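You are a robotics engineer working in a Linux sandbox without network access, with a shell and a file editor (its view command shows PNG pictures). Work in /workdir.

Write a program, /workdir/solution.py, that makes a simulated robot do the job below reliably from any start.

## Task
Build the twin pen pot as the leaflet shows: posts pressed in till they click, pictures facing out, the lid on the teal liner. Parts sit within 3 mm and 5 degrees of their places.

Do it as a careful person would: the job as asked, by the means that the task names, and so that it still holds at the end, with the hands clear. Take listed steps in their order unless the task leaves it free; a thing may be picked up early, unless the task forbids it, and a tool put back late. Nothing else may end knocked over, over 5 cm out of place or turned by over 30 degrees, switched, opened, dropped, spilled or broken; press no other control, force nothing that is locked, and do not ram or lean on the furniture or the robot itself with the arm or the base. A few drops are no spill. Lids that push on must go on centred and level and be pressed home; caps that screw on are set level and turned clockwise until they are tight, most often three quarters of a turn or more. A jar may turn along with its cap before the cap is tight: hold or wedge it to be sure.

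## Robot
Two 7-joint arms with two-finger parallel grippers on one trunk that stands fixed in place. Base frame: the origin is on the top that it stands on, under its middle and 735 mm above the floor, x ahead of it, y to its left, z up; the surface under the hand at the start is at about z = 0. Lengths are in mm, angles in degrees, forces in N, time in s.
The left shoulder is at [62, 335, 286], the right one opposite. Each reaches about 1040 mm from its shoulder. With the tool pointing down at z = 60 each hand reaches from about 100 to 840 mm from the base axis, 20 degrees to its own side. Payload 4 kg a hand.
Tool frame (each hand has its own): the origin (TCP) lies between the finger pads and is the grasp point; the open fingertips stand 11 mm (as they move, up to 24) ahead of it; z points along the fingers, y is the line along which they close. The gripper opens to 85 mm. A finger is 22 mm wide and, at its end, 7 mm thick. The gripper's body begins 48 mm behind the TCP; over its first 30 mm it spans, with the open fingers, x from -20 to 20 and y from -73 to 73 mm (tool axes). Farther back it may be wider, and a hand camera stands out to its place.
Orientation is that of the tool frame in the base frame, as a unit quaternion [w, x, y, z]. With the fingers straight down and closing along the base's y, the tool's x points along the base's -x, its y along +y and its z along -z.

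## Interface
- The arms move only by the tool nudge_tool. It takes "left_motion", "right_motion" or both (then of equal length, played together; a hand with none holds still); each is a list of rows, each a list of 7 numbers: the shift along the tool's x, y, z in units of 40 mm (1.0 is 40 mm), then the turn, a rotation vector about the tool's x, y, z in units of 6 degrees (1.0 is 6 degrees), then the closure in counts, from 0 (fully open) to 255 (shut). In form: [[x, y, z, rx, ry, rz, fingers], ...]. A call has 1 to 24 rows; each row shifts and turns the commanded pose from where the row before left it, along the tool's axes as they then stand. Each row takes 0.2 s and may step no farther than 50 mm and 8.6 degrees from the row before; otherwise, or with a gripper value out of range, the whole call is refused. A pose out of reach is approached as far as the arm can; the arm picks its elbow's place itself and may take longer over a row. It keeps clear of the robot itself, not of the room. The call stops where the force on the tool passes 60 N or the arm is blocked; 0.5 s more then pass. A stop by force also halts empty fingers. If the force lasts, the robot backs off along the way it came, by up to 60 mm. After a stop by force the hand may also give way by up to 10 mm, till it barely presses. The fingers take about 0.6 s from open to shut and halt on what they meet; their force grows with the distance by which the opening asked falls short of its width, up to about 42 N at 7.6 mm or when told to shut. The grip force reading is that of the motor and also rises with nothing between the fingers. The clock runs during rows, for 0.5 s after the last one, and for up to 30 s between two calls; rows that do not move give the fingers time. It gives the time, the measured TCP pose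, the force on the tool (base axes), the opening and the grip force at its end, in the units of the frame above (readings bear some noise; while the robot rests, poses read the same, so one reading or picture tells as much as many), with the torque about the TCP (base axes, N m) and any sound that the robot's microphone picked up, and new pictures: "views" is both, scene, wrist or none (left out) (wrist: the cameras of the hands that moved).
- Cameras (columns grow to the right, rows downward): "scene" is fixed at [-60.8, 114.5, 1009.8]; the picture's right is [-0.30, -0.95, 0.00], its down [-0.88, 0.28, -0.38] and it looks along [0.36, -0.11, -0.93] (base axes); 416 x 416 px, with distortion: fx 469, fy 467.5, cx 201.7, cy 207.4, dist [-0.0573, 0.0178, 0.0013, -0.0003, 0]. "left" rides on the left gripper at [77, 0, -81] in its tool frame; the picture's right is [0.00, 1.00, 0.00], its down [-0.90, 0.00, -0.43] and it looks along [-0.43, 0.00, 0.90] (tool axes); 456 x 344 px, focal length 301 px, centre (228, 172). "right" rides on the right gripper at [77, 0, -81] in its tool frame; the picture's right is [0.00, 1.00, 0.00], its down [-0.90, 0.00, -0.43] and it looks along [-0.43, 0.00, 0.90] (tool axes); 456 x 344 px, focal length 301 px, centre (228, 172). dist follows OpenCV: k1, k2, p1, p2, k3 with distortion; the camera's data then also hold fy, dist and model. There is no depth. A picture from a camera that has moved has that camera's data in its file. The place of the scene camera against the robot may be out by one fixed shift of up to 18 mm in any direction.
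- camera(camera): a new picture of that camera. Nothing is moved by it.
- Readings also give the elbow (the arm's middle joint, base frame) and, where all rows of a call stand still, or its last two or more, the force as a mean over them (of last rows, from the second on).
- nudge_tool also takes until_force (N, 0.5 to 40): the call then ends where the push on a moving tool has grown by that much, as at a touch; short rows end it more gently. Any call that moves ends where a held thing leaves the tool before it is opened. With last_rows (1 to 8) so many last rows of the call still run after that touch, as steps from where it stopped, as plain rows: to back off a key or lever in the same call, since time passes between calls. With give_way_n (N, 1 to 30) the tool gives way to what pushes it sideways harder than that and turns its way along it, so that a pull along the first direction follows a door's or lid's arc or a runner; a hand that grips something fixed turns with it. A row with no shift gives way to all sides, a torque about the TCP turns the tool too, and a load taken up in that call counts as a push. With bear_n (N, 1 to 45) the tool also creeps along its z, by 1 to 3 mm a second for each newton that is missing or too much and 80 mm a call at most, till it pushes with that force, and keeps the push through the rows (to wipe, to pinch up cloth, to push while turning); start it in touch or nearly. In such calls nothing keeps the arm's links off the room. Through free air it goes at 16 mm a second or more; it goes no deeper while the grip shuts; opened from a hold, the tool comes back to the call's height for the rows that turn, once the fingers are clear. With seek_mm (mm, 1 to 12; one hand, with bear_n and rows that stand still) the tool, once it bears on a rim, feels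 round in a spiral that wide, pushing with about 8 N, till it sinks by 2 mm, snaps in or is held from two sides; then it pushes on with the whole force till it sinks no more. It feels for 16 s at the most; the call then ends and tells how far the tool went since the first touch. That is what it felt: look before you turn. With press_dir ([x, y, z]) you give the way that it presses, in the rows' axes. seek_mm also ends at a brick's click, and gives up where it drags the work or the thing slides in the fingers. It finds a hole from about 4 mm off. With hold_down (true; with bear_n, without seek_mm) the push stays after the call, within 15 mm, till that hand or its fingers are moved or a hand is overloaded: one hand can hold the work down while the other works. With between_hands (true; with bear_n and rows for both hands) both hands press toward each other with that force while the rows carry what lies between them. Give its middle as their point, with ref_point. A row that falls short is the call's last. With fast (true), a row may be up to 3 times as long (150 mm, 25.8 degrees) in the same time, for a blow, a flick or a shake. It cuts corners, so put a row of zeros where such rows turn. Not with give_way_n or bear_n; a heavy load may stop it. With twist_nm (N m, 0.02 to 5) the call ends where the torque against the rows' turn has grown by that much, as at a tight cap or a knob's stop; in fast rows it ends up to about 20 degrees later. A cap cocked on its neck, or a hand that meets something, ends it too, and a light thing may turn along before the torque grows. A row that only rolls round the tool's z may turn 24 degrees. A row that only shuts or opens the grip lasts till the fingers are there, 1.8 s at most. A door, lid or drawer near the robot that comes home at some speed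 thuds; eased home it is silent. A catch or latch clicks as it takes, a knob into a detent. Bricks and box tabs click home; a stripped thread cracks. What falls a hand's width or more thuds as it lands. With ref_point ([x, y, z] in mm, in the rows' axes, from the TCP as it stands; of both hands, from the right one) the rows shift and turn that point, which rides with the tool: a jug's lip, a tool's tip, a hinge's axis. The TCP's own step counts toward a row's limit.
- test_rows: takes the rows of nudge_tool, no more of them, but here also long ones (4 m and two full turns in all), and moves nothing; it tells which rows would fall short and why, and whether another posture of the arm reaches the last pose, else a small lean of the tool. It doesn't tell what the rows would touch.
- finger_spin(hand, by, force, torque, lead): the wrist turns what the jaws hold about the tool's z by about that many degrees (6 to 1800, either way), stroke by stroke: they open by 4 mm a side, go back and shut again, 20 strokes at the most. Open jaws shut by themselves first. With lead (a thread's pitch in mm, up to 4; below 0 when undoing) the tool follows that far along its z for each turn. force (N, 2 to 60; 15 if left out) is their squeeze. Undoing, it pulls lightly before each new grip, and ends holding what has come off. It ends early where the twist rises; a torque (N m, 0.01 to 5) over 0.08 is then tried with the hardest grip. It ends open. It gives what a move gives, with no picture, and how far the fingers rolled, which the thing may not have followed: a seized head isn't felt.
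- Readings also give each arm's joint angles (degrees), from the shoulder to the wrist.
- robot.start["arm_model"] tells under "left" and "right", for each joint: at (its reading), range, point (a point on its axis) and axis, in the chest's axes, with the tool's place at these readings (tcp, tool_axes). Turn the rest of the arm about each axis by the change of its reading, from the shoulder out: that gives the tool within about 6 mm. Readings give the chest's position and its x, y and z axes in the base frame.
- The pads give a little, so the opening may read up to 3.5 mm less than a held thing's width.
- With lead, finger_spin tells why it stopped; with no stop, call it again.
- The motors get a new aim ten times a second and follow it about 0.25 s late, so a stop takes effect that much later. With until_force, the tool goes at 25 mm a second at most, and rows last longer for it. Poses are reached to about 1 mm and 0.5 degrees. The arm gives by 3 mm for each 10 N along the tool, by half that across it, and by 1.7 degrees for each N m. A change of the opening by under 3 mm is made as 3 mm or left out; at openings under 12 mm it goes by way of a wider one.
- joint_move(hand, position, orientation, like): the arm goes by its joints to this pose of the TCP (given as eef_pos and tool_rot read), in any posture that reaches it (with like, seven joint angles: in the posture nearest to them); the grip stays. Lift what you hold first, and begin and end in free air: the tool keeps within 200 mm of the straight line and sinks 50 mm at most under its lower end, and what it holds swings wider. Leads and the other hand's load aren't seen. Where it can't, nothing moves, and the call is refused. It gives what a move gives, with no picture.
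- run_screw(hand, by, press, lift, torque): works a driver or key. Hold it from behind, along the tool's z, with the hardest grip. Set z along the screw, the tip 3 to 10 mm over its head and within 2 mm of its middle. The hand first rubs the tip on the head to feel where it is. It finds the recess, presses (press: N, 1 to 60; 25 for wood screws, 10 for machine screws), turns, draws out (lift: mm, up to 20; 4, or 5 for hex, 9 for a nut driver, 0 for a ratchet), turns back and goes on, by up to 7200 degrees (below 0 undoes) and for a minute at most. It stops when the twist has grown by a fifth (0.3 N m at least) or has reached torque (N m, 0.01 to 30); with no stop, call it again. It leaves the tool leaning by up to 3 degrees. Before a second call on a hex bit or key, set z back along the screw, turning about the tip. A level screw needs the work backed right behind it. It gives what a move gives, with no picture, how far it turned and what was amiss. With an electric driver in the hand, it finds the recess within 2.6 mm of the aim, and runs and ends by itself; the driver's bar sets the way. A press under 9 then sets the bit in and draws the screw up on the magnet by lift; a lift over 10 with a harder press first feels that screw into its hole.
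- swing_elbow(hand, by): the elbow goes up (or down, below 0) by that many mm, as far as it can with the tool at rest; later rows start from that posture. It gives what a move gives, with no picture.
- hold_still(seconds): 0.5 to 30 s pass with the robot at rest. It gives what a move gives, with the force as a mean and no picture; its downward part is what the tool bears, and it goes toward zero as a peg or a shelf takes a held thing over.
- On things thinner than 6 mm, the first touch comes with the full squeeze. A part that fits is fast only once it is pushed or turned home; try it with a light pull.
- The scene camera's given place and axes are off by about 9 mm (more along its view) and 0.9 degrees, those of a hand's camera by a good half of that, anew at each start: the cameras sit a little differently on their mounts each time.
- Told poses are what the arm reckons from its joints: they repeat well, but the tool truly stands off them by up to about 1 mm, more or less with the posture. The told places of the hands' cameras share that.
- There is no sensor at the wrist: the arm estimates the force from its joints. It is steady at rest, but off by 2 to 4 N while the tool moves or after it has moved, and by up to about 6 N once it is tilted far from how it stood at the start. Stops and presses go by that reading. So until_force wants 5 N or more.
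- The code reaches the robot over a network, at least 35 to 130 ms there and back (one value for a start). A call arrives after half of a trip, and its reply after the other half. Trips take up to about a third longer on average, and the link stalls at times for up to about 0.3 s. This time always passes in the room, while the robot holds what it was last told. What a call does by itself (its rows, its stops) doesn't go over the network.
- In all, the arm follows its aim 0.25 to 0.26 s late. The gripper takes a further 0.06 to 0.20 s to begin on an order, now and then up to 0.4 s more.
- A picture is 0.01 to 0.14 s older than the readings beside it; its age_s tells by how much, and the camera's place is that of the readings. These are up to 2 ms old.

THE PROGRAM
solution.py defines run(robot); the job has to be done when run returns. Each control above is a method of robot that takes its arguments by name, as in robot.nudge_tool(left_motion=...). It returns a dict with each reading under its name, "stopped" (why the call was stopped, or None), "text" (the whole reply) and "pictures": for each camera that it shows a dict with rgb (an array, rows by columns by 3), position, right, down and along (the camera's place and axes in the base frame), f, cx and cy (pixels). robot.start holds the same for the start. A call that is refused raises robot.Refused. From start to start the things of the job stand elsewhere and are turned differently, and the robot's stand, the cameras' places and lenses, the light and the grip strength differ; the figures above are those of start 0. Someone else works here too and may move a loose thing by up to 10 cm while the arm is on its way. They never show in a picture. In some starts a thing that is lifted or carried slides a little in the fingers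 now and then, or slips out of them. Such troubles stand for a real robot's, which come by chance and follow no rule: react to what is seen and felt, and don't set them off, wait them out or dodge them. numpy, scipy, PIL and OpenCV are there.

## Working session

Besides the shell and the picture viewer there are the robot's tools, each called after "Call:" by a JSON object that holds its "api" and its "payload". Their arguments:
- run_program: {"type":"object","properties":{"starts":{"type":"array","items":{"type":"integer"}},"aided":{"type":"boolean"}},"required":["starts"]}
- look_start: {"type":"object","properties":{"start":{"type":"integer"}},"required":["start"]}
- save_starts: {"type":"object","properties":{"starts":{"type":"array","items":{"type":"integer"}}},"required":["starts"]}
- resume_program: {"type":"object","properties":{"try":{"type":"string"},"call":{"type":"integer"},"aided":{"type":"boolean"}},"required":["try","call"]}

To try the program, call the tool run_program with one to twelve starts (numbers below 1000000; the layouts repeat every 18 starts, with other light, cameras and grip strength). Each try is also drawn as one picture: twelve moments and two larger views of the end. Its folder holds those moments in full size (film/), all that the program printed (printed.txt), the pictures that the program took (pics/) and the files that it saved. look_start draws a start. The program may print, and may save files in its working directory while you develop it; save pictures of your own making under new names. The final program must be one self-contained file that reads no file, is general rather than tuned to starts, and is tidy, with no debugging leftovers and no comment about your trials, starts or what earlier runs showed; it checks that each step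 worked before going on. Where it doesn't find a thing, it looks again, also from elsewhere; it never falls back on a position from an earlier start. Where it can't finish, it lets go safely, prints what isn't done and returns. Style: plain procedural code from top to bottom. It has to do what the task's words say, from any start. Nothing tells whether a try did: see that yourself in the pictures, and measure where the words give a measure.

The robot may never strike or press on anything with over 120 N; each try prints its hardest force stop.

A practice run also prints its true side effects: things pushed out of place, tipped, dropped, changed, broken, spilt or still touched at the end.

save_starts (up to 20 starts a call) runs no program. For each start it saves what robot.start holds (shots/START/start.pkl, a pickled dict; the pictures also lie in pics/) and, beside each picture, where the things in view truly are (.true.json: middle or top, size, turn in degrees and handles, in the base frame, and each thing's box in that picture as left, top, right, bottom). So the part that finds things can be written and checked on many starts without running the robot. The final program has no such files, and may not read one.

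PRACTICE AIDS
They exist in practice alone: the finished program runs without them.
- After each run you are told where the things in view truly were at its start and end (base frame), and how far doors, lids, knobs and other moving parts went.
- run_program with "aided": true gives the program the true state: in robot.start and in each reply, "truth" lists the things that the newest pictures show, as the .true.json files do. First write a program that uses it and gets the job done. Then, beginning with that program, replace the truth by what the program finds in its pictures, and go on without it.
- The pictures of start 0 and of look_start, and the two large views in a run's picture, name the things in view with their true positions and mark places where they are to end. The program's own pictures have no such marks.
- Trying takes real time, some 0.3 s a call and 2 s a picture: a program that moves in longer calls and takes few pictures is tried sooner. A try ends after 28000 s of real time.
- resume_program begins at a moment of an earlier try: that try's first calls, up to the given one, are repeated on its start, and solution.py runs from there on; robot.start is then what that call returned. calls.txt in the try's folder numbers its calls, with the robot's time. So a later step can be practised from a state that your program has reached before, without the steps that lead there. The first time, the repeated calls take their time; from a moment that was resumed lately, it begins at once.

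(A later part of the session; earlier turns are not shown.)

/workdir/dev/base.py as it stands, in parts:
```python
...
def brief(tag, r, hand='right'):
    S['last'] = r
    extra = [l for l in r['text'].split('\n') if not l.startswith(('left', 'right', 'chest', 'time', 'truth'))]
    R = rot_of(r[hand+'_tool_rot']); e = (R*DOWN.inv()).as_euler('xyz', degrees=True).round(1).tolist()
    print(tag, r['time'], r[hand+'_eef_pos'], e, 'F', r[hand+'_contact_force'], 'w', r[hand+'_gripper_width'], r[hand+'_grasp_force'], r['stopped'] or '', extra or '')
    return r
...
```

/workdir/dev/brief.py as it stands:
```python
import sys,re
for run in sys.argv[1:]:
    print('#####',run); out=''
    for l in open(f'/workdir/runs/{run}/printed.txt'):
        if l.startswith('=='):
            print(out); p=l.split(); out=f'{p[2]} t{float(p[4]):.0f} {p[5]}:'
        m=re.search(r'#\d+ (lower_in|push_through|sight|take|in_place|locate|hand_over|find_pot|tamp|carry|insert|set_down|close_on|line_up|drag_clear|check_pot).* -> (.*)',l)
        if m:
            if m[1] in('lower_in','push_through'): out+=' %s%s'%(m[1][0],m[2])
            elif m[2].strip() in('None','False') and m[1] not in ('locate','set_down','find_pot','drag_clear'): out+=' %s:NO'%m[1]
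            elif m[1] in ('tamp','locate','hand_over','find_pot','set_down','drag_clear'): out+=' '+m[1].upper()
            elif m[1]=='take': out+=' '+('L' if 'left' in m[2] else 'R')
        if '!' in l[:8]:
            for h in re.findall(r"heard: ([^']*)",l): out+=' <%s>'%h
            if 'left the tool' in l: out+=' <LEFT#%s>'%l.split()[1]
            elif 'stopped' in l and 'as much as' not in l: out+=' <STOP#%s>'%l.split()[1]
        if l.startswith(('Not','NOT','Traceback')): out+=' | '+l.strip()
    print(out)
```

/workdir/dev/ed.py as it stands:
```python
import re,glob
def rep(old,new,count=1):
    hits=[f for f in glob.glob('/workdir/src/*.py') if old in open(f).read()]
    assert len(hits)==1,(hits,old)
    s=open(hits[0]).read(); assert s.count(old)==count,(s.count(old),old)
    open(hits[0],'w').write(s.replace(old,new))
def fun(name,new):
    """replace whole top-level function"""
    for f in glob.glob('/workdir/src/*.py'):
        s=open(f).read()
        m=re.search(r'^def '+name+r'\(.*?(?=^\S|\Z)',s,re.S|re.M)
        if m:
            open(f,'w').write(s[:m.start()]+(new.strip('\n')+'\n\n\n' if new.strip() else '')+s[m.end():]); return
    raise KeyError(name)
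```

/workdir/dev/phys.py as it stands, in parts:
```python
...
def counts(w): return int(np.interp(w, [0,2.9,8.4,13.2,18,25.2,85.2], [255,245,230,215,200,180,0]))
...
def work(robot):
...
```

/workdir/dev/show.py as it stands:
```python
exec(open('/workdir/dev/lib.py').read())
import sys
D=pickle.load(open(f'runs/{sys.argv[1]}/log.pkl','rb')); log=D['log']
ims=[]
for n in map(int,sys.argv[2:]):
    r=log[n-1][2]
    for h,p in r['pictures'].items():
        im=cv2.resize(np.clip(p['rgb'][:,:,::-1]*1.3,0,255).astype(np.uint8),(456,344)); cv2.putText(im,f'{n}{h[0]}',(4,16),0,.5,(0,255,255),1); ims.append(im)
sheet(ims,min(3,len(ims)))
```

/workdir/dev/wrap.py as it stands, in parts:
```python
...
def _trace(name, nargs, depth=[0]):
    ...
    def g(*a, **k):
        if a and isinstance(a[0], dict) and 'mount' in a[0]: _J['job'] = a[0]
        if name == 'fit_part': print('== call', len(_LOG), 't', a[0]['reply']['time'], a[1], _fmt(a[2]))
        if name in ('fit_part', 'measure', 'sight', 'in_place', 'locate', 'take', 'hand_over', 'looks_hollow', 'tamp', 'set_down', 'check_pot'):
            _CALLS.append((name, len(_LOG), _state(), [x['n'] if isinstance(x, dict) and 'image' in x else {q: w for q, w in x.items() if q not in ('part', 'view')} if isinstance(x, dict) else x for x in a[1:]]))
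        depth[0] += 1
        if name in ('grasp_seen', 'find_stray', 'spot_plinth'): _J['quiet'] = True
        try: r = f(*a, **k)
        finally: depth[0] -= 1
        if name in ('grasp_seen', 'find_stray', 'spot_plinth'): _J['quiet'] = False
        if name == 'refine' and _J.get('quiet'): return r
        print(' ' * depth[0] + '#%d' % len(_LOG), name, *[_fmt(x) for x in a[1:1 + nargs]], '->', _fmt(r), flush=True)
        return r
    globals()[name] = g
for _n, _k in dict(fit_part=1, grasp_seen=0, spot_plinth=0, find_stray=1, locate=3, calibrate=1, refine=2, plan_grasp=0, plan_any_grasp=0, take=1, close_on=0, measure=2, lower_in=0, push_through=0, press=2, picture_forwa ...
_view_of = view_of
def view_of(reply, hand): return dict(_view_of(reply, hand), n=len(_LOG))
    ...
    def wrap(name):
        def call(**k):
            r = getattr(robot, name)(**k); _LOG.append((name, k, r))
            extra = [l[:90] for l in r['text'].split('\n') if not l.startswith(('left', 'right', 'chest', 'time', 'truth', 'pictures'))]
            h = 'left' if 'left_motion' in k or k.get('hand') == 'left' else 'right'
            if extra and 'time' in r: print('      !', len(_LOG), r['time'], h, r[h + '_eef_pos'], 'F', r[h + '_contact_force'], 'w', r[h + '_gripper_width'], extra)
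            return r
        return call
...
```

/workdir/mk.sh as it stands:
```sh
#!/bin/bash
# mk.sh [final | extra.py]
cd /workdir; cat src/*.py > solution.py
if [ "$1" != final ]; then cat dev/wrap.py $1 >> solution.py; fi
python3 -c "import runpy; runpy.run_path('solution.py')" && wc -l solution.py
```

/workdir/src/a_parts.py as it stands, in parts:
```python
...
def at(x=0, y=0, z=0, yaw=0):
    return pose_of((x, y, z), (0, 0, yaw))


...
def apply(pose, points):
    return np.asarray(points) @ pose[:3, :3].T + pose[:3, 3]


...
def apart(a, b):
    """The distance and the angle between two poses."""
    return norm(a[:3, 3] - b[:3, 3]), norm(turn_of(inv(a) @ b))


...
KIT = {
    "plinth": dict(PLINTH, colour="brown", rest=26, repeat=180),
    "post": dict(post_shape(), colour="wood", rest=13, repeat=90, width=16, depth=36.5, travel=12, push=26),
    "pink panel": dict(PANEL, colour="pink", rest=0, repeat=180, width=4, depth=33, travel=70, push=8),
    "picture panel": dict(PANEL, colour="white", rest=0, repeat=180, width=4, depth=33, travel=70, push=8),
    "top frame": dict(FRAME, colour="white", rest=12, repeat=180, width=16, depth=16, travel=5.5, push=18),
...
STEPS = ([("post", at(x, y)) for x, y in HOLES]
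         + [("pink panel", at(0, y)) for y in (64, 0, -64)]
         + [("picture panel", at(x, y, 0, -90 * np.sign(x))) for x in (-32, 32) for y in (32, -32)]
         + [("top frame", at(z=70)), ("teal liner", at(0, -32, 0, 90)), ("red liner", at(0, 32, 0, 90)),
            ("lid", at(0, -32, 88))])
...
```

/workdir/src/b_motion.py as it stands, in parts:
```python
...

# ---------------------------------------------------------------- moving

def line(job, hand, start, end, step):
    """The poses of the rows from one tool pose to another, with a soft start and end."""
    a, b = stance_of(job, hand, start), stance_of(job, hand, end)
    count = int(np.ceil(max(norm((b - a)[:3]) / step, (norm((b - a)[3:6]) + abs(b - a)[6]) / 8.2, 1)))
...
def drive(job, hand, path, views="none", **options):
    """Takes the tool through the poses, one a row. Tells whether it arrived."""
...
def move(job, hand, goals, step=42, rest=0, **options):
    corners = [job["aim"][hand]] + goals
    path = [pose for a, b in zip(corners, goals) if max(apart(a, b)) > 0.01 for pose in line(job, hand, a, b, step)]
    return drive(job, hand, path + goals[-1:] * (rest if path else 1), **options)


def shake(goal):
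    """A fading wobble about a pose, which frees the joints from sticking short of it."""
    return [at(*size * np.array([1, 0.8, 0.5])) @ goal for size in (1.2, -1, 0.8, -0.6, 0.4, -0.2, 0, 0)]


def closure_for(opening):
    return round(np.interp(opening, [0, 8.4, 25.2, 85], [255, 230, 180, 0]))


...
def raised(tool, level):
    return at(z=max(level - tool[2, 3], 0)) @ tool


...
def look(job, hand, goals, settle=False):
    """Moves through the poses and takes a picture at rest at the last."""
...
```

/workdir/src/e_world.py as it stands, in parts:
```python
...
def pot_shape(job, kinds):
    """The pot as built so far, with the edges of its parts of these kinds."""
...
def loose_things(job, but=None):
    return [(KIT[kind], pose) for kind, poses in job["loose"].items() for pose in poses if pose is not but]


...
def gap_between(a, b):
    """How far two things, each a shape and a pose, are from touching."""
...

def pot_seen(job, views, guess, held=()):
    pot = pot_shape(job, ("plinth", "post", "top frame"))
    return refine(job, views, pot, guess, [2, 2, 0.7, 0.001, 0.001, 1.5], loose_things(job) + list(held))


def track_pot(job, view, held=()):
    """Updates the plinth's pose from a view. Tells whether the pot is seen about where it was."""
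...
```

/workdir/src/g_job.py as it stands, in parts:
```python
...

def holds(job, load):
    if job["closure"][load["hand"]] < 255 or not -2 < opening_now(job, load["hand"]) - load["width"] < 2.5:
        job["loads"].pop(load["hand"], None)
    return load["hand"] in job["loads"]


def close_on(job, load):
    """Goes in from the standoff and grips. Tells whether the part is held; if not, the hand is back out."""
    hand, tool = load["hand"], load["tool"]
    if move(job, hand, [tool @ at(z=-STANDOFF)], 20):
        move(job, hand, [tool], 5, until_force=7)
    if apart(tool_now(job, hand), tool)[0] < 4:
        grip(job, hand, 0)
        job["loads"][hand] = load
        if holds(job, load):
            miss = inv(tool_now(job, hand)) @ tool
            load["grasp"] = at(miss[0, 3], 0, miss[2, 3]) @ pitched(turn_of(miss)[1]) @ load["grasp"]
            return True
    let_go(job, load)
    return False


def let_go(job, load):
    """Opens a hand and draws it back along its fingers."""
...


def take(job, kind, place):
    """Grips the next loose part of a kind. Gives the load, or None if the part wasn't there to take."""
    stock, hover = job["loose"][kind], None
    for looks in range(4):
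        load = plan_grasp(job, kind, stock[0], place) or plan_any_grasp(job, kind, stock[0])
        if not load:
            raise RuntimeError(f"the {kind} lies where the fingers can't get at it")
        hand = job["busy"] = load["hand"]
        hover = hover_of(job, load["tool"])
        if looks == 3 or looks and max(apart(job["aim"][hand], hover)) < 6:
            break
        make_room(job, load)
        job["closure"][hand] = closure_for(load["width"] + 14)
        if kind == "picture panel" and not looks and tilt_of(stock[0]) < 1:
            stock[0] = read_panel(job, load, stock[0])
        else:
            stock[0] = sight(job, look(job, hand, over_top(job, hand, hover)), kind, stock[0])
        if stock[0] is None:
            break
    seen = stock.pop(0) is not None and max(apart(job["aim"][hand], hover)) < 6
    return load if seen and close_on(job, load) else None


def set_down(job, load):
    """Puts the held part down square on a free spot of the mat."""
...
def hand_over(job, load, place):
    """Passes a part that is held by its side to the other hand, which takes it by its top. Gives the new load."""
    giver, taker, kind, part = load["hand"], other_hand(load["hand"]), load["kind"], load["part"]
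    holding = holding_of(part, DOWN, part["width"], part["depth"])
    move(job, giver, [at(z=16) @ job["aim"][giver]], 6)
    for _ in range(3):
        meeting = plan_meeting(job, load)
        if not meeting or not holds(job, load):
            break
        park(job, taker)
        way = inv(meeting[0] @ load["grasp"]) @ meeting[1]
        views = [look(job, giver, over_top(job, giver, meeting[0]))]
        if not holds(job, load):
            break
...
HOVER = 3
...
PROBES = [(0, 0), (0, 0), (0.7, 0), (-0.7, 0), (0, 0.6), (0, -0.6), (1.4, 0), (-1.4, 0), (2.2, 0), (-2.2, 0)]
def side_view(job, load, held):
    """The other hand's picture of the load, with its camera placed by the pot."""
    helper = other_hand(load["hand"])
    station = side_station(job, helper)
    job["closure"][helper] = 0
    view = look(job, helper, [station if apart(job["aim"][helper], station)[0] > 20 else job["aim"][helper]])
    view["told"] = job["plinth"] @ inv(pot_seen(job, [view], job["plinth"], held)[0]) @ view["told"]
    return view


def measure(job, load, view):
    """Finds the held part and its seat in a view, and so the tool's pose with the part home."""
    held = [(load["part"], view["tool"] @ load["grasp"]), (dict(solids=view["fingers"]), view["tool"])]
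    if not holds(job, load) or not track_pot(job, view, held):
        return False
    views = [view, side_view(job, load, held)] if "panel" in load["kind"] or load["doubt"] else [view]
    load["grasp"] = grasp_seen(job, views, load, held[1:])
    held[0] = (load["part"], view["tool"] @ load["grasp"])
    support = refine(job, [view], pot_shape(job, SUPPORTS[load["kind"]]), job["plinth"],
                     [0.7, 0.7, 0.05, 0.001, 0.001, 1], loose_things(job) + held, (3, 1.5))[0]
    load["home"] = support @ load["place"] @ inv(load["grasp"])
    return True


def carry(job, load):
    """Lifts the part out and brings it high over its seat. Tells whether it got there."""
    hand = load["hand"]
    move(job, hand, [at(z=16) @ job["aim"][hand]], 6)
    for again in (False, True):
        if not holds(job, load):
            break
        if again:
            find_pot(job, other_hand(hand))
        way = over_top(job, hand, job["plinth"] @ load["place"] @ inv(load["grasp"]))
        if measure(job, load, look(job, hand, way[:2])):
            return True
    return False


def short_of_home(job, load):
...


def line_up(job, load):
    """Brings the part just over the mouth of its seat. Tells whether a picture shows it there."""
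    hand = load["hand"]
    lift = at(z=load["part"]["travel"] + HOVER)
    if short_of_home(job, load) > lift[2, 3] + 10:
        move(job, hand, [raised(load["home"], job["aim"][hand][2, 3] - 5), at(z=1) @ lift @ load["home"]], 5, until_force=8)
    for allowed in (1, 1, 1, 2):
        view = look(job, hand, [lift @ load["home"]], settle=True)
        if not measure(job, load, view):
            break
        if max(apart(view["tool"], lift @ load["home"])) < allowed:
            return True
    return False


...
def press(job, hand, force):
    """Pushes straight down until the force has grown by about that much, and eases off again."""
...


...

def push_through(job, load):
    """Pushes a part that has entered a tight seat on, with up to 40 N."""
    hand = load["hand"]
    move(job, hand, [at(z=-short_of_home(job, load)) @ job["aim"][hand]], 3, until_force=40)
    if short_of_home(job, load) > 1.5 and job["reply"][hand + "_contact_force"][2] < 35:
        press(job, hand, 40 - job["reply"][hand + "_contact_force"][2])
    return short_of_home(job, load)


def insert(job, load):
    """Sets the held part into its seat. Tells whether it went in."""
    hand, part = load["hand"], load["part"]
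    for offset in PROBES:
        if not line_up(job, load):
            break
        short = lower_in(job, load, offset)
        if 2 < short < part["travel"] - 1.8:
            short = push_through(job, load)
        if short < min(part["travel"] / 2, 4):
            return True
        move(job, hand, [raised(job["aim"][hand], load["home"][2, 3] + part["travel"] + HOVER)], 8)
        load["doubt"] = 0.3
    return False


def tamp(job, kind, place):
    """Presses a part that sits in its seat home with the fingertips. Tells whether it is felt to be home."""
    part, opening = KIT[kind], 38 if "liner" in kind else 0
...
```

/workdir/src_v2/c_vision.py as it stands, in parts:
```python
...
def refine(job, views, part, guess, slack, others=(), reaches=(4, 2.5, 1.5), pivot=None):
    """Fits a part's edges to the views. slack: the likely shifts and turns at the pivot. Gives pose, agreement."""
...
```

```bash
cd /workdir && python3 -c "
from PIL import Image
im=Image.open('runs/015_start1/film.png'); print(im.size); w,h=im.size
im.crop((0,int(h*0.48),w,h)).save('pics/a.png')"
```

```text
(1280, 1000)
```

View /workdir/pics/a.png

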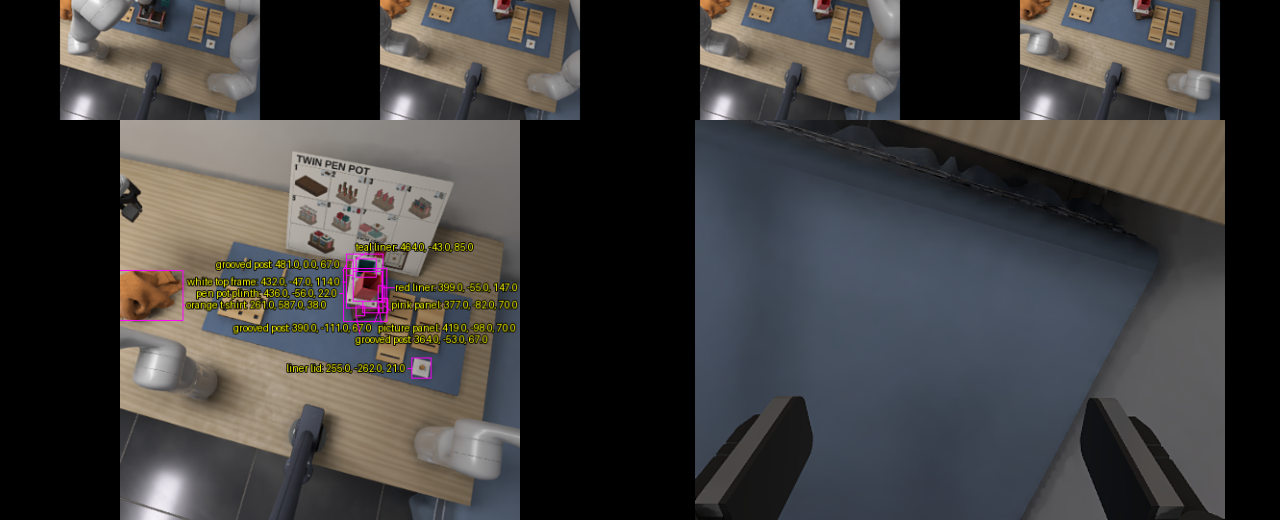

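```bash
cd /workdir
cat > /tmp/e2.py <<'EOF'
exec(open('/workdir/dev/ed.py').read())
fun('pot_seen', '''
def pot_seen(job, views, guess, held=()):
    pot = pot_shape(job, ("plinth", "post", "top frame"))
    guess = at(z=job["mat"] + KIT["plinth"]["rest"] - guess[2, 3]) @ guess
    return refine(job, views, pot, guess, [2, 2, 0.1, 0.001, 0.001, 1.5], loose_things(job) + list(held))
''')
rep('''def holds(job, load):''', '''def held_in(view, load):
    """The load and the fingers, as things that may hide others."""
    return [(load["part"], view["tool"] @ load["grasp"]), (dict(solids=view["fingers"]), view["tool"])]


def holds(job, load):''')
rep('''    held = [(load["part"], view["tool"] @ load["grasp"]), (dict(solids=view["fingers"]), view["tool"])]
''', '''    held = held_in(view, load)
''')
rep('''    held[0] = (load["part"], view["tool"] @ load["grasp"])
''', '')
rep('''loose_things(job) + held, (3, 1.5))[0]''', '''loose_things(job) + held_in(view, load), (3, 1.5))[0]''')
rep('''def take(job, kind, place):
    """Grips the next loose part of a kind. Gives the load, or None if the part wasn't there to take."""''', '''def lift_free(job, load):
    """Lifts the part a little. Where it takes the pot along, it is wriggled loose or else let go of."""
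    hand, part, start = load["hand"], load["part"], job["aim"][load["hand"]]
    pose = start @ load["grasp"]
    if gap_between((part, pose), (pot_shape(job, KIT), job["plinth"])) > 2:
        move(job, hand, [at(z=16) @ start], 6)
        return holds(job, load)
    view = look(job, hand, [start])
    before = pot_seen(job, [view], job["plinth"], held_in(view, load))[1]
    foot = at(*min(apply(pose, part["points"]), key=lambda point: point[2]))
    for swing in (3, -6):
        drive(job, hand, [foot @ at(yaw=swing * s) @ inv(foot) @ start for s in np.repeat(FADING, 2)])
        move(job, hand, [start @ at(z=-10), at(z=14) @ start @ at(z=-10)], 3)
        view = look(job, hand, [job["aim"][hand]])
        if pot_seen(job, [view], job["plinth"], held_in(view, load))[1] >= 0.7 * before:
            return holds(job, load)
        move(job, hand, [start @ at(z=-10), start], 3, until_force=8)
    let_go(job, load)
    return False


def take(job, kind, place):
    """Picks up the next loose part of a kind. Gives the load, or None if that didn't work."""''')
rep('''    return load if seen and close_on(job, load) else None''', '''    return load if seen and close_on(job, load) and lift_free(job, load) else None''')
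rep('''    move(job, giver, [at(z=16) @ job["aim"][giver]], 6)
''', '')
rep('''    """Lifts the part out and brings it high over its seat. Tells whether it got there."""
    hand = load["hand"]
    move(job, hand, [at(z=16) @ job["aim"][hand]], 6)
''', '''    """Brings the part high over its seat. Tells whether it got there."""
    hand = load["hand"]
''')
rep('''for size in (1.2, -1, 0.8, -0.6, 0.4, -0.2, 0, 0)]''', '''for size in FADING]''')
rep('''# ---------------------------------------------------------------- moving
''', '''# ---------------------------------------------------------------- moving

FADING = (1.2, -1, 0.8, -0.6, 0.4, -0.2, 0, 0)

''')
rep('''        if max(apart(view["tool"], lift @ load["home"])) < allowed:
            return True''', '''        error = (view["tool"] - lift @ load["home"])[:3, 3] * [1, 1, 0.4]
        if max(norm(error), apart(view["tool"], load["home"])[1]) < allowed:
            return True''')
fun('lower_in', '''
def force_on(job, hand):
    return job["reply"][hand + "_contact_force"][2]


def has_entered(job, load):
    return short_of_home(job, load) < load["part"]["travel"] - 1.8


def lower_in(job, load, offset):
    """Lowers the part into its seat with a slight circling, as far as it goes without force."""
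    hand, travel, home = load["hand"], load["part"]["travel"], load["home"] @ at(*offset)
    heights = travel + np.array([2.5, 1.8, 1.2, 0.7, 0.3, -0.1, -0.5, -0.9, -1.4, -2, -3])
    path = [at(0.4 * np.cos(2.2 * k), 0.4 * np.sin(2.2 * k), z) @ home for k, z in enumerate(heights)]
    rest = np.r_[np.linspace(heights[-1], 2, int(travel / 4.5) + 1)[1:], np.arange(1, -3.1, -1)]
    drive(job, hand, path + [at(z=z) @ home for z in rest], until_force=6)
    if not has_entered(job, load) and holds(job, load) and force_on(job, hand) < 5:
        move(job, hand, [at(z=-4) @ job["aim"][hand]], 0.7, until_force=8)
''')
fun('push_through', '''
def push_through(job, load):
    """Pushes a part that has entered a tight seat on, with up to 40 N."""
    hand = load["hand"]
    move(job, hand, [at(z=-short_of_home(job, load)) @ job["aim"][hand]], 3, until_force=40)
    if short_of_home(job, load) > 1.5 and holds(job, load) and force_on(job, hand) < 35:
        press(job, hand, 40 - force_on(job, hand))
''')
fun('insert', '''
def insert(job, load):
    """Sets the held part into its seat. Tells whether it went in; only a panel can be drawn out again."""
    hand, part = load["hand"], load["part"]
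    for offset in PROBES:
        if not line_up(job, load):
            break
        lower_in(job, load, offset)
        if holds(job, load) and has_entered(job, load) and short_of_home(job, load) > 2:
            push_through(job, load)
        if not holds(job, load):
            break
        if short_of_home(job, load) < 4 if "panel" in load["kind"] else has_entered(job, load):
            return True
        move(job, hand, [raised(job["aim"][hand], load["home"][2, 3] + part["travel"] + HOVER)], 8)
        load["doubt"] = 0.3
    return False
''')
rep('''    for allowed in (1, 1, 1, 2):
''', '''    for allowed in (1, 1, 1, 2) if holds(job, load) else ():
''')
rep('''        if holds(job, load):
            set_down(job, load)''', '''        if holds(job, load) and lift_free(job, load):
            set_down(job, load)''')
s=open('/workdir/dev/wrap.py').read()
s=s.replace("drag_clear=1,","drag_clear=1, lift_free=0,").replace("""        if name == 'refine' and _J.get('quiet'): return r
""","""        if name == 'refine' and _J.get('quiet'): return r
        if name in ('lower_in', 'push_through'): r = short_of_home(a[0], a[1])
""").replace("short_of_home=0, ","").replace("'find_stray', 'spot_plinth')","'find_stray', 'spot_plinth', 'find_seated')").replace("find_stray=1,","find_stray=1, find_seated=1,")
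open('/workdir/dev/wrap.py','w').write(s)
s=open('/workdir/dev/brief.py').read().replace("|drag_clear|","|drag_clear|lift_free|"); open('/workdir/dev/brief.py','w').write(s)
EOF
python3 /tmp/e2.py && ./mk.sh && cat > dev/t_pot.py <<'EOF'
exec(open('/workdir/dev/lib.py').read())
import sys,collections
for run in sys.argv[1:]:
    D=pickle.load(open(f'runs/{run}/log.pkl','rb')); log=D['log']; out=collections.defaultdict(list)
    for c in D['calls']:
        if c[0]=='measure':
            job=c[2]; load=dict(c[3][0]); load['part']=KIT[load['kind']]; v=view_of(log[c[3][1]-1][2],load['hand'])
            if log[c[3][1]-1][2][load['hand']+'_gripper_width']<2: continue
            p,s=pot_seen(job,[v],job['plinth'],held_in(v,load))
            out[load['kind'][:4]].append((p[2,3]-job['mat']-26,s))
    print(run,' '.join('%s z%.1f..%.1f s%.2f'%(k,min(x[0] for x in v),max(x[0] for x in v),min(x[1] for x in v)) if k not in('red ','lid') else k+str([(round(a,1),round(b,2)) for a,b in np.array(v[:6]).tolist()]) for k,v in out.items()))
EOF
python3 dev/t_pot.py 015_start{1,12,7,8,13,14}; grep -h -B3 "in_place" runs/015_start{7,8,13,14}/printed.txt | grep refine | awk '{k=($4=="->")?"pot":$4; n=split($NF,a,","); v=a[n]+0; if(!(k in m)||v<m[k])m[k]=v} END{for(k in m)print k,m[k]}'
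```

```text
1474 solution.py
015_start1 post z-0.2..0.1 s0.88 pink z-0.4..-0.1 s0.79 pict z-0.3..0.1 s0.77 top  z-0.0..0.1 s0.86 teal z-0.3..-0.2 s0.87 red [(-0.1, 0.93), (-0.1, 0.89), (0.2, 0.88), (0.1, 0.77), (0.0, 0.68), (0.0, 0.67)]
015_start12 post z-0.3..0.0 s0.89 pink z-0.3..0.1 s0.84 pict z-0.3..0.1 s0.86 top  z-0.2..-0.0 s0.84 teal z-0.1..0.0 s0.89 red [(-0.0, 0.81), (-0.1, 0.69), (-0.0, 0.67), (-0.1, 0.86), (0.0, 0.73), (-0.0, 0.81)]
015_start7 post z-0.2..0.2 s0.92 pink z0.1..0.5 s0.92 pict z-0.2..0.2 s0.92 top  z-0.1..0.2 s0.91 teal z-0.0..0.1 s0.93 red [(-0.0, 0.99), (-0.0, 0.99)] lid[(0.1, 0.81), (0.1, 0.73)]
015_start8 post z-0.4..0.0 s0.79 pink z-0.4..-0.1 s0.88 pict z-0.4..-0.1 s0.86 top  z-0.2..-0.0 s0.84 teal z-0.1..-0.0 s0.87 red [(-0.0, 0.96), (-0.1, 0.98)] lid[(0.2, 0.73), (0.3, 0.74)]
015_start13 post z-0.3..0.2 s0.91 pink z-0.5..-0.2 s0.88 pict z-0.4..-0.0 s0.89 top  z-0.1..0.1 s0.89 teal z-0.2..-0.0 s0.91 red [(-0.1, 0.84), (-0.1, 0.85)] lid[(0.4, 0.76), (0.5, 0.79)]
015_start14 post z-0.2..0.2 s0.81 pink z-0.1..0.3 s0.85 pict z-0.1..0.2 s0.82 top  z-0.1..-0.1 s0.75 teal z-0.2..-0.2 s0.84 red [(-0.0, 0.87), (-0.1, 0.86), (-0.1, 0.8), (-0.1, 0.86)] lid[(-0.2, 0.85), (-0.1, 0.9)]
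red 0.89
white 0.76
pink 0.86
pot 0.75
wood 0.84
teal 0.96
```

```bash
cd /workdir && cat > /tmp/e3.py <<'EOF'
exec(open('/workdir/dev/ed.py').read())
fun('pot_seen', '''
def pot_seen(job, views, guess, held=()):
    """Fits the pot, standing on the mat, to the views. Once it has its frame, which has play, that alone counts."""
    pot = pot_shape(job, ["top frame"] if "top frame" in dict(job["built"]) else ["plinth", "post"])
    guess = at(z=job["mat"] + KIT["plinth"]["rest"] - guess[2, 3]) @ guess
    return refine(job, views, pot, guess, [2, 2, 0.1, 0.001, 0.001, 1.5], loose_things(job) + list(held))
''')
EOF
python3 /tmp/e3.py && ./mk.sh && python3 dev/t_pot.py 015_start{1,12,7,8,13,14} | sed 's/post.*teal/teal/'
```

```text
1475 solution.py
015_start1 teal z-0.1..0.0 s0.97 red [(-0.0, 0.97), (-0.0, 0.96), (0.0, 0.92), (0.0, 0.8), (0.0, 0.48), (0.0, 0.58)]
015_start12 teal z-0.2..-0.1 s0.95 red [(-0.0, 0.97), (-0.0, 0.98), (-0.1, 0.98), (0.1, 0.91), (0.0, 0.82), (0.0, 0.85)]
015_start7 teal z-0.1..-0.0 s0.97 red [(-0.0, 0.99), (-0.0, 0.99)] lid[(-0.0, 0.94), (-0.1, 0.92)]
015_start8 teal z-0.1..0.0 s0.97 red [(-0.0, 0.97), (-0.1, 0.98)] lid[(-0.1, 0.97), (-0.1, 0.94)]
015_start13 teal z-0.1..-0.0 s0.98 red [(-0.0, 0.97), (-0.1, 0.98)] lid[(-0.1, 0.97), (-0.1, 0.94)]
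015_start14 teal z-0.1..-0.1 s0.97 red [(-0.0, 0.97), (-0.0, 0.92), (-0.0, 0.97), (-0.0, 0.92)] lid[(-0.2, 0.94), (-0.1, 0.97)]
```

```bash
cd /workdir && cat > /tmp/e4.py <<'EOF'
exec(open('/workdir/dev/ed.py').read())
rep('def pot_seen(job, views, guess, held=()):','def pot_seen(job, views, guess, held=(), rise=0.1):')
rep('[2, 2, 0.1, 0.001, 0.001, 1.5]','[2, 2, rise, 0.001, 0.001, 1.5]')
rep('inv(pot_seen(job, [view], job["plinth"], held)[0])','inv(pot_seen(job, [view], job["plinth"], held, 0.7)[0])')
EOF
python3 /tmp/e4.py; cat > dev/rig_drop.py <<'EOF'

# rig: opens the fingers for a moment while some parts are carried
_ODDS = {'post': 0.12, 'pink panel': 0.25, 'picture panel': 0.3, 'top frame': 0.4, 'teal liner': 0.35, 'red liner': 0.35, 'lid': 0.5}
def _custom(robot):
    rng = np.random.default_rng(int(robot.start['pictures']['left']['rgb'].sum()) % 100000 + globals().get('_SALT', 0))
    plan = {i: int(rng.integers(6, 24)) for i, (k, _) in enumerate(STEPS) if rng.random() < _ODDS[k]}
    print('RIG', plan)
    nudge = robot.nudge_tool
    def rigged(**k):
        job = _J.get('job'); h = 'left' if 'left_motion' in k else 'right'
        if job and h in job['loads'] and len(job['built']) in plan:
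            i = len(job['built']); rows = k[h + '_motion']
            if plan[i] < len(rows):
                n = plan.pop(i); w = closure_for(job['loads'][h]['width'] + 5)
                k = {h + '_motion': rows[:n] + [r[:6] + [w] for r in (rows[n:] + [[0] * 7] * 3)[:3]][:24 - n]}
                nudge(**k); r = dict(nudge(**{h + '_motion': [[0] * 6 + [w]] * 2 + [[0] * 6 + [255]] * 4}, views='wrist'))
                print("      ! %d RIGDROP row %d left the tool" % (len(_LOG), n))
                r['stopped'] = 'rig'; return r
            plan[i] -= len(rows)
        return nudge(**k)
    robot.nudge_tool = rigged
    globals().get('_body', _run)(robot)
EOF
./mk.sh dev/rig_drop.py
```

```text
1497 solution.py
```

Call:
{"api": "run_program", "payload": {"starts": [0,1,2,3,5,6,9,10,12,15], "aided": true}}

```text
start 0: the program ran to its end; ended at 1075 s after 368 calls; force stops 0; side effects: none; picture: runs/016_start0/film.png
truly, at the start (base frame, mm): pen pot plinth middle [310.0, 98.0, 22.0], turned -90.0 degrees; picture panel middle [445.0, -170.0, 44.0], turned -90.0 degrees; picture panel middle [385.0, -170.0, 44.0], turned -90.0 degrees; picture panel middle [325.0, -170.0, 44.0], turned -90.0 degrees; picture panel middle [265.0, -170.0, 44.0], turned -90.0 degrees; pink panel middle [445.0, -262.0, 44.0], turned -90.0 degrees; pink panel middle [385.0, -262.0, 44.0], turned -90.0 degrees; pink panel middle [325.0, -262.0, 44.0], turned -90.0 degrees; white top frame middle [435.0, 255.0, 24.0], turned -90.0 degrees; red liner middle [435.0, 124.0, 53.0], turned -90.0 degrees; teal liner middle [435.0, 44.0, 53.0], turned -90.0 degrees; liner lid middle [255.0, -262.0, 21.0], turned -90.0 degrees; grooved post middle [280.0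, 232.0, 54.0], turned -90.0 degrees; grooved post middle [280.0, 280.0, 54.0], turned -90.0 degrees; grooved post middle [280.0, 328.0, 54.0], turned -90.0 degrees; grooved post middle [335.0, 232.0, 54.0], turned -90.0 degrees
truly, at the end (base frame, mm): pen pot plinth middle [311.0, 99.0, 22.0], turned -90.0 degrees; picture panel middle [279.0, 132.0, 70.0], turned -90.0 degrees; picture panel middle [78.0, 57.0, 2.0], turned 8.0 degrees; picture panel middle [325.0, -170.0, 44.0], turned -90.0 degrees; picture panel middle [265.0, -170.0, 44.0], turned -90.0 degrees; pink panel middle [311.0, 164.0, 70.0], turned 0.0 degrees; pink panel middle [311.0, 99.0, 70.0], turned 180.0 degrees; pink panel middle [312.0, 35.0, 70.0], turned 180.0 degrees; white top frame middle [435.0, 255.0, 24.0], turned -90.0 degrees; red liner middle [435.0, 124.0, 53.0], turned -90.0 degrees; teal liner middle [435.0, 44.0, 53.0], turned -90.0 degrees; liner lid middle [255.0, -262.0, 21.0], turned -90.0 degrees; grooved post middle [279.0, 35.0, 67.0], turned -90.0 degrees; grooved post middle [343.0, 99.0, 67.0], turned -89.0 degrees; grooved post middle [343.0, 35.0, 67.0], turned -89.0 degrees; grooved post middle [279.0, 163.0, 67.0], turned -90.0 degrees
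                                                                                                                                                                                                                                                                                                                                                                                                                                                                                                                                                                                                                                                                                                                                                                                                                                                                                                                                                                                                                                                                                                                                                                                                                                                                                                                                                                                                                                                                                                                                                                                                                                                                                                                                                                                                                                                                                                                                                                                                                                                                                                                                                                                                                                                                                                                                                                                                                                                                         
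END built 10 real 1273 s cpu 165 {'left': '[-2.40 -1.41 -2.37|0.1 0.1 -0.4]', 'right': '[0.85 3.53 11.31|0.1 -0.1 -0.4]'}

start 1: the program ran to its end; ended at 565 s after 190 calls; force stops 0; side effects: twin panel6 is still touched; picture: runs/016_start1/film.png
truly, at the start (base frame, mm): pen pot plinth middle [310.0, 98.0, 22.0], turned -90.0 degrees; picture panel middle [445.0, -170.0, 44.0], turned -90.0 degrees; picture panel middle [385.0, -170.0, 44.0], turned -90.0 degrees; picture panel middle [325.0, -170.0, 44.0], turned -90.0 degrees; picture panel middle [265.0, -170.0, 44.0], turned -90.0 degrees; pink panel middle [445.0, -262.0, 44.0], turned -90.0 degrees; pink panel middle [385.0, -262.0, 44.0], turned -90.0 degrees; pink panel middle [325.0, -262.0, 44.0], turned -90.0 degrees; white top frame middle [435.0, 255.0, 24.0], turned -90.0 degrees; red liner middle [435.0, 124.0, 53.0], turned -90.0 degrees; teal liner middle [435.0, 44.0, 53.0], turned -90.0 degrees; liner lid middle [255.0, -262.0, 21.0], turned -90.0 degrees; grooved post middle [280.0, 232.0, 54.0], turned -90.0 degrees; grooved post middle [280.0, 280.0, 54.0], turned -90.0 degrees; grooved post middle [280.0, 328.0, 54.0], turned -90.0 degrees; grooved post middle [335.0, 232.0, 54.0], turned -90.0 degrees
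truly, at the end (base frame, mm): pen pot plinth middle [310.0, 98.0, 22.0], turned -90.0 degrees; picture panel middle [445.0, -170.0, 44.0], turned -90.0 degrees; picture panel middle [385.0, -170.0, 44.0], turned -90.0 degrees; picture panel middle [325.0, -170.0, 44.0], turned -90.0 degrees; picture panel middle [265.0, -170.0, 44.0], turned -90.0 degrees; pink panel middle [445.0, -262.0, 44.0], turned -90.0 degrees; pink panel middle [309.0, 162.0, 70.0], turned 0.0 degrees; pink panel middle [310.0, 86.0, 53.0], turned 0.0 degrees; white top frame middle [435.0, 255.0, 24.0], turned -90.0 degrees; red liner middle [435.0, 124.0, 53.0], turned -90.0 degrees; teal liner middle [435.0, 44.0, 53.0], turned -90.0 degrees; liner lid middle [255.0, -262.0, 21.0], turned -90.0 degrees; grooved post middle [278.0, 34.0, 67.0], turned -90.0 degrees; grooved post middle [342.0, 34.0, 67.0], turned -180.0 degrees; grooved post middle [278.0, 98.0, 67.0], turned -90.0 degrees; grooved post middle [277.0, 162.0, 67.0], turned -89.0 degrees
                                                                                                                                                                                                                                                                                                                                                                                                                                                                                                                                                                                                                                                                                                                                                                                                                                                                                                                                                                                                                                                                                                                                                                                                                                                                                                                                                                                                     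                                                                                                                                                                                                                                                                                                                                                                                                                                                                                                                                                                                                                                                                                                                                                                                                                                                                                                                                                                                                                                                                       
END built 7 real 834 s cpu 103 {'left': '[-5.65 -5.00 7.81|0.3 0.0 0.1]', 'right': '[4.90 -1.72 8.87|-0.2 -0.1 -0.1]'}

start 2: the program ran to its end; ended at 506 s after 160 calls; force stops 0; side effects: none; picture: runs/016_start2/film.png
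truly, at the start (base frame, mm): pen pot plinth middle [310.0, 98.0, 22.0], turned -90.0 degrees; picture panel middle [445.0, -170.0, 44.0], turned -90.0 degrees; picture panel middle [385.0, -170.0, 44.0], turned -90.0 degrees; picture panel middle [325.0, -170.0, 44.0], turned -90.0 degrees; picture panel middle [265.0, -170.0, 44.0], turned -90.0 degrees; pink panel middle [445.0, -262.0, 44.0], turned -90.0 degrees; pink panel middle [385.0, -262.0, 44.0], turned -90.0 degrees; pink panel middle [325.0, -262.0, 44.0], turned -90.0 degrees; white top frame middle [435.0, 255.0, 24.0], turned -90.0 degrees; red liner middle [435.0, 124.0, 53.0], turned -90.0 degrees; teal liner middle [435.0, 44.0, 53.0], turned -90.0 degrees; liner lid middle [255.0, -262.0, 21.0], turned -90.0 degrees; grooved post middle [280.0, 232.0, 54.0], turned -90.0 degrees; grooved post middle [280.0, 280.0, 54.0], turned -90.0 degrees; grooved post middle [280.0, 328.0, 54.0], turned -90.0 degrees; grooved post middle [335.0, 232.0, 54.0], turned -90.0 degrees
truly, at the end (base frame, mm): pen pot plinth middle [310.0, 96.0, 22.0], turned -90.0 degrees; picture panel middle [445.0, -170.0, 44.0], turned -90.0 degrees; picture panel middle [385.0, -170.0, 44.0], turned -90.0 degrees; picture panel middle [325.0, -170.0, 44.0], turned -90.0 degrees; picture panel middle [265.0, -170.0, 44.0], turned -90.0 degrees; pink panel middle [445.0, -262.0, 44.0], turned -90.0 degrees; pink panel middle [385.0, -262.0, 44.0], turned -90.0 degrees; pink panel middle [414.0, 74.0, 44.0], turned -139.0 degrees; white top frame middle [435.0, 255.0, 24.0], turned -90.0 degrees; red liner middle [435.0, 124.0, 53.0], turned -90.0 degrees; teal liner middle [435.0, 43.0, 53.0], turned -90.0 degrees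; liner lid middle [255.0, -262.0, 21.0], turned -90.0 degrees; grooved post middle [278.0, 96.0, 67.0], turned -90.0 degrees; grooved post middle [278.0, 160.0, 67.0], turned -90.0 degrees; grooved post middle [342.0, 32.0, 67.0], turned -90.0 degrees; grooved post middle [278.0, 32.0, 67.0], turned -90.0 degrees
                                                                                                                                                                                                                                                                                                                                                                                                                                                                                                                                                                                                                                                                                                                                                                                                                                                                                                                                                                                                                                                                                                                                                                                                                                                                                                                                                                                                                                                                                                                                                                                                                                                                                                                                                                                                                                                                                                                                                                                                                                                                                                                                                                    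                                                                                                                                                                                                                                                                                                         
END built 6 real 786 s cpu 105 {'left': '[3.73 -3.17 -5.26|-0.0 0.2 -0.2]', 'right': '[-3.30 5.43 5.66|0.1 0.3 0.1]'}

start 3: the program ran to its end; ended at 1162 s after 410 calls; force stops 0; side effects: none; picture: runs/016_start3/film.png
truly, at the start (base frame, mm): pen pot plinth middle [310.0, 98.0, 22.0], turned -90.0 degrees; picture panel middle [445.0, -170.0, 44.0], turned -90.0 degrees; picture panel middle [385.0, -170.0, 44.0], turned -90.0 degrees; picture panel middle [325.0, -170.0, 44.0], turned -90.0 degrees; picture panel middle [265.0, -170.0, 44.0], turned -90.0 degrees; pink panel middle [445.0, -262.0, 44.0], turned -90.0 degrees; pink panel middle [385.0, -262.0, 44.0], turned -90.0 degrees; pink panel middle [325.0, -262.0, 44.0], turned -90.0 degrees; white top frame middle [435.0, 255.0, 24.0], turned -90.0 degrees; red liner middle [435.0, 124.0, 53.0], turned -90.0 degrees; teal liner middle [435.0, 44.0, 53.0], turned -90.0 degrees; liner lid middle [255.0, -262.0, 21.0], turned -90.0 degrees; grooved post middle [280.0, 232.0, 54.0], turned -90.0 degrees; grooved post middle [280.0, 280.0, 54.0], turned -90.0 degrees; grooved post middle [280.0, 328.0, 54.0], turned -90.0 degrees; grooved post middle [335.0, 232.0, 54.0], turned -90.0 degrees
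truly, at the end (base frame, mm): pen pot plinth middle [312.0, 98.0, 22.0], turned -89.0 degrees; picture panel middle [280.0, 129.0, 70.0], turned -89.0 degrees; picture panel middle [280.0, 65.0, 70.0], turned -89.0 degrees; white top frame middle [312.0, 98.0, 108.0], turned -89.0 degrees; red liner middle [312.0, 129.0, 79.0], turned -178.0 degrees; teal liner middle [313.0, 66.0, 79.0], turned -89.0 degrees; liner lid middle [313.0, 66.0, 128.0], turned -89.0 degrees; grooved post middle [343.0, 162.0, 67.0], turned -90.0 degrees; grooved post middle [344.0, 98.0, 67.0], turned -88.0 degrees; grooved post middle [345.0, 34.0, 67.0], turned -88.0 degrees; grooved post middle [280.0, 97.0, 67.0], turned -89.0 degrees; grooved post middle [279.0, 161.0, 67.0], turned -89.0 degrees; grooved post middle [281.0, 33.0, 67.0], turned -179.0 degrees; orange t-shirt middle [261.0, 587.0, 38.0], its own corners (two of the hem, then the upper outer ends) [[188.0, 587.0, 1.0], [260.0, 601.0, 1.0], [314.0, 494.0, 1.0], [212.0, 672.0, 1.0]], the middle of its top edge [340.0, 578.0, 7.0], 19% lying open
                                                                                                                                                                                                                                                                                                                                                                                                                                                                                                                                                                                                                                                                                                                                                                                                                                                                                                                                                                                                                                                                                                                                                                                                                                                                                                                                     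                                                                                                                                                                                                                                                                                                                                                                                                                                                                                                                                                                                                                                                                                                                                                                                                                                                                                                                                                                                                                                                                                                                                     
END built 17 real 1498 s cpu 146 {'left': '[3.42 0.59 1.31|-0.6 0.4 -0.3]', 'right': '[-3.17 -6.89 0.48|-0.3 0.2 -0.6]'}

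start 5: the program ran to its end; ended at 775 s after 239 calls; force stops 0; side effects: none; picture: runs/016_start5/film.png
truly, at the start (base frame, mm): pen pot plinth middle [310.0, 98.0, 22.0], turned -90.0 degrees; picture panel middle [445.0, -170.0, 44.0], turned -90.0 degrees; picture panel middle [385.0, -170.0, 44.0], turned -90.0 degrees; picture panel middle [325.0, -170.0, 44.0], turned -90.0 degrees; picture panel middle [265.0, -170.0, 44.0], turned -90.0 degrees; pink panel middle [445.0, -262.0, 44.0], turned -90.0 degrees; pink panel middle [385.0, -262.0, 44.0], turned -90.0 degrees; pink panel middle [325.0, -262.0, 44.0], turned -90.0 degrees; white top frame middle [435.0, 255.0, 24.0], turned -90.0 degrees; red liner middle [435.0, 124.0, 53.0], turned -90.0 degrees; teal liner middle [435.0, 44.0, 53.0], turned -90.0 degrees; liner lid middle [255.0, -262.0, 21.0], turned -90.0 degrees; grooved post middle [280.0, 232.0, 54.0], turned -90.0 degrees; grooved post middle [280.0, 280.0, 54.0], turned -90.0 degrees; grooved post middle [280.0, 328.0, 54.0], turned -90.0 degrees; grooved post middle [335.0, 232.0, 54.0], turned -90.0 degrees
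truly, at the end (base frame, mm): pen pot plinth middle [303.0, 97.0, 22.0], turned -92.0 degrees; picture panel middle [445.0, -170.0, 44.0], turned -90.0 degrees; picture panel middle [385.0, -170.0, 44.0], turned -90.0 degrees; picture panel middle [325.0, -170.0, 44.0], turned -90.0 degrees; picture panel middle [265.0, -170.0, 44.0], turned -90.0 degrees; pink panel middle [445.0, -262.0, 44.0], turned -90.0 degrees; pink panel middle [369.0, -16.0, 11.0], turned -149.0 degrees; pink panel middle [325.0, -262.0, 44.0], turned -90.0 degrees; white top frame middle [435.0, 255.0, 24.0], turned -90.0 degrees; red liner middle [435.0, 124.0, 53.0], turned -90.0 degrees; teal liner middle [435.0, 44.0, 53.0], turned -90.0 degrees; liner lid middle [255.0, -262.0, 21.0], turned -90.0 degrees; grooved post middle [335.0, 95.0, 67.0], turned -92.0 degrees; grooved post middle [271.0, 98.0, 67.0], turned -92.0 degrees; grooved post middle [333.0, 31.0, 67.0], turned -93.0 degrees; grooved post middle [274.0, 162.0, 67.0], turned -92.0 degrees
                                                                                                                                                                                                                                                                                                                                                                                                                                                                                                                                                                                                                                                                                                                                                                                                                                                                                                                                                                                                                                                                                                                                                                                                                                                                                                                                                                                               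                                                                                                                                                                                                                                                                                                                                                                                                                                                                                                                                                                                                                                                                                                                                                                                                                                                                                                                                                                                                                                                                         
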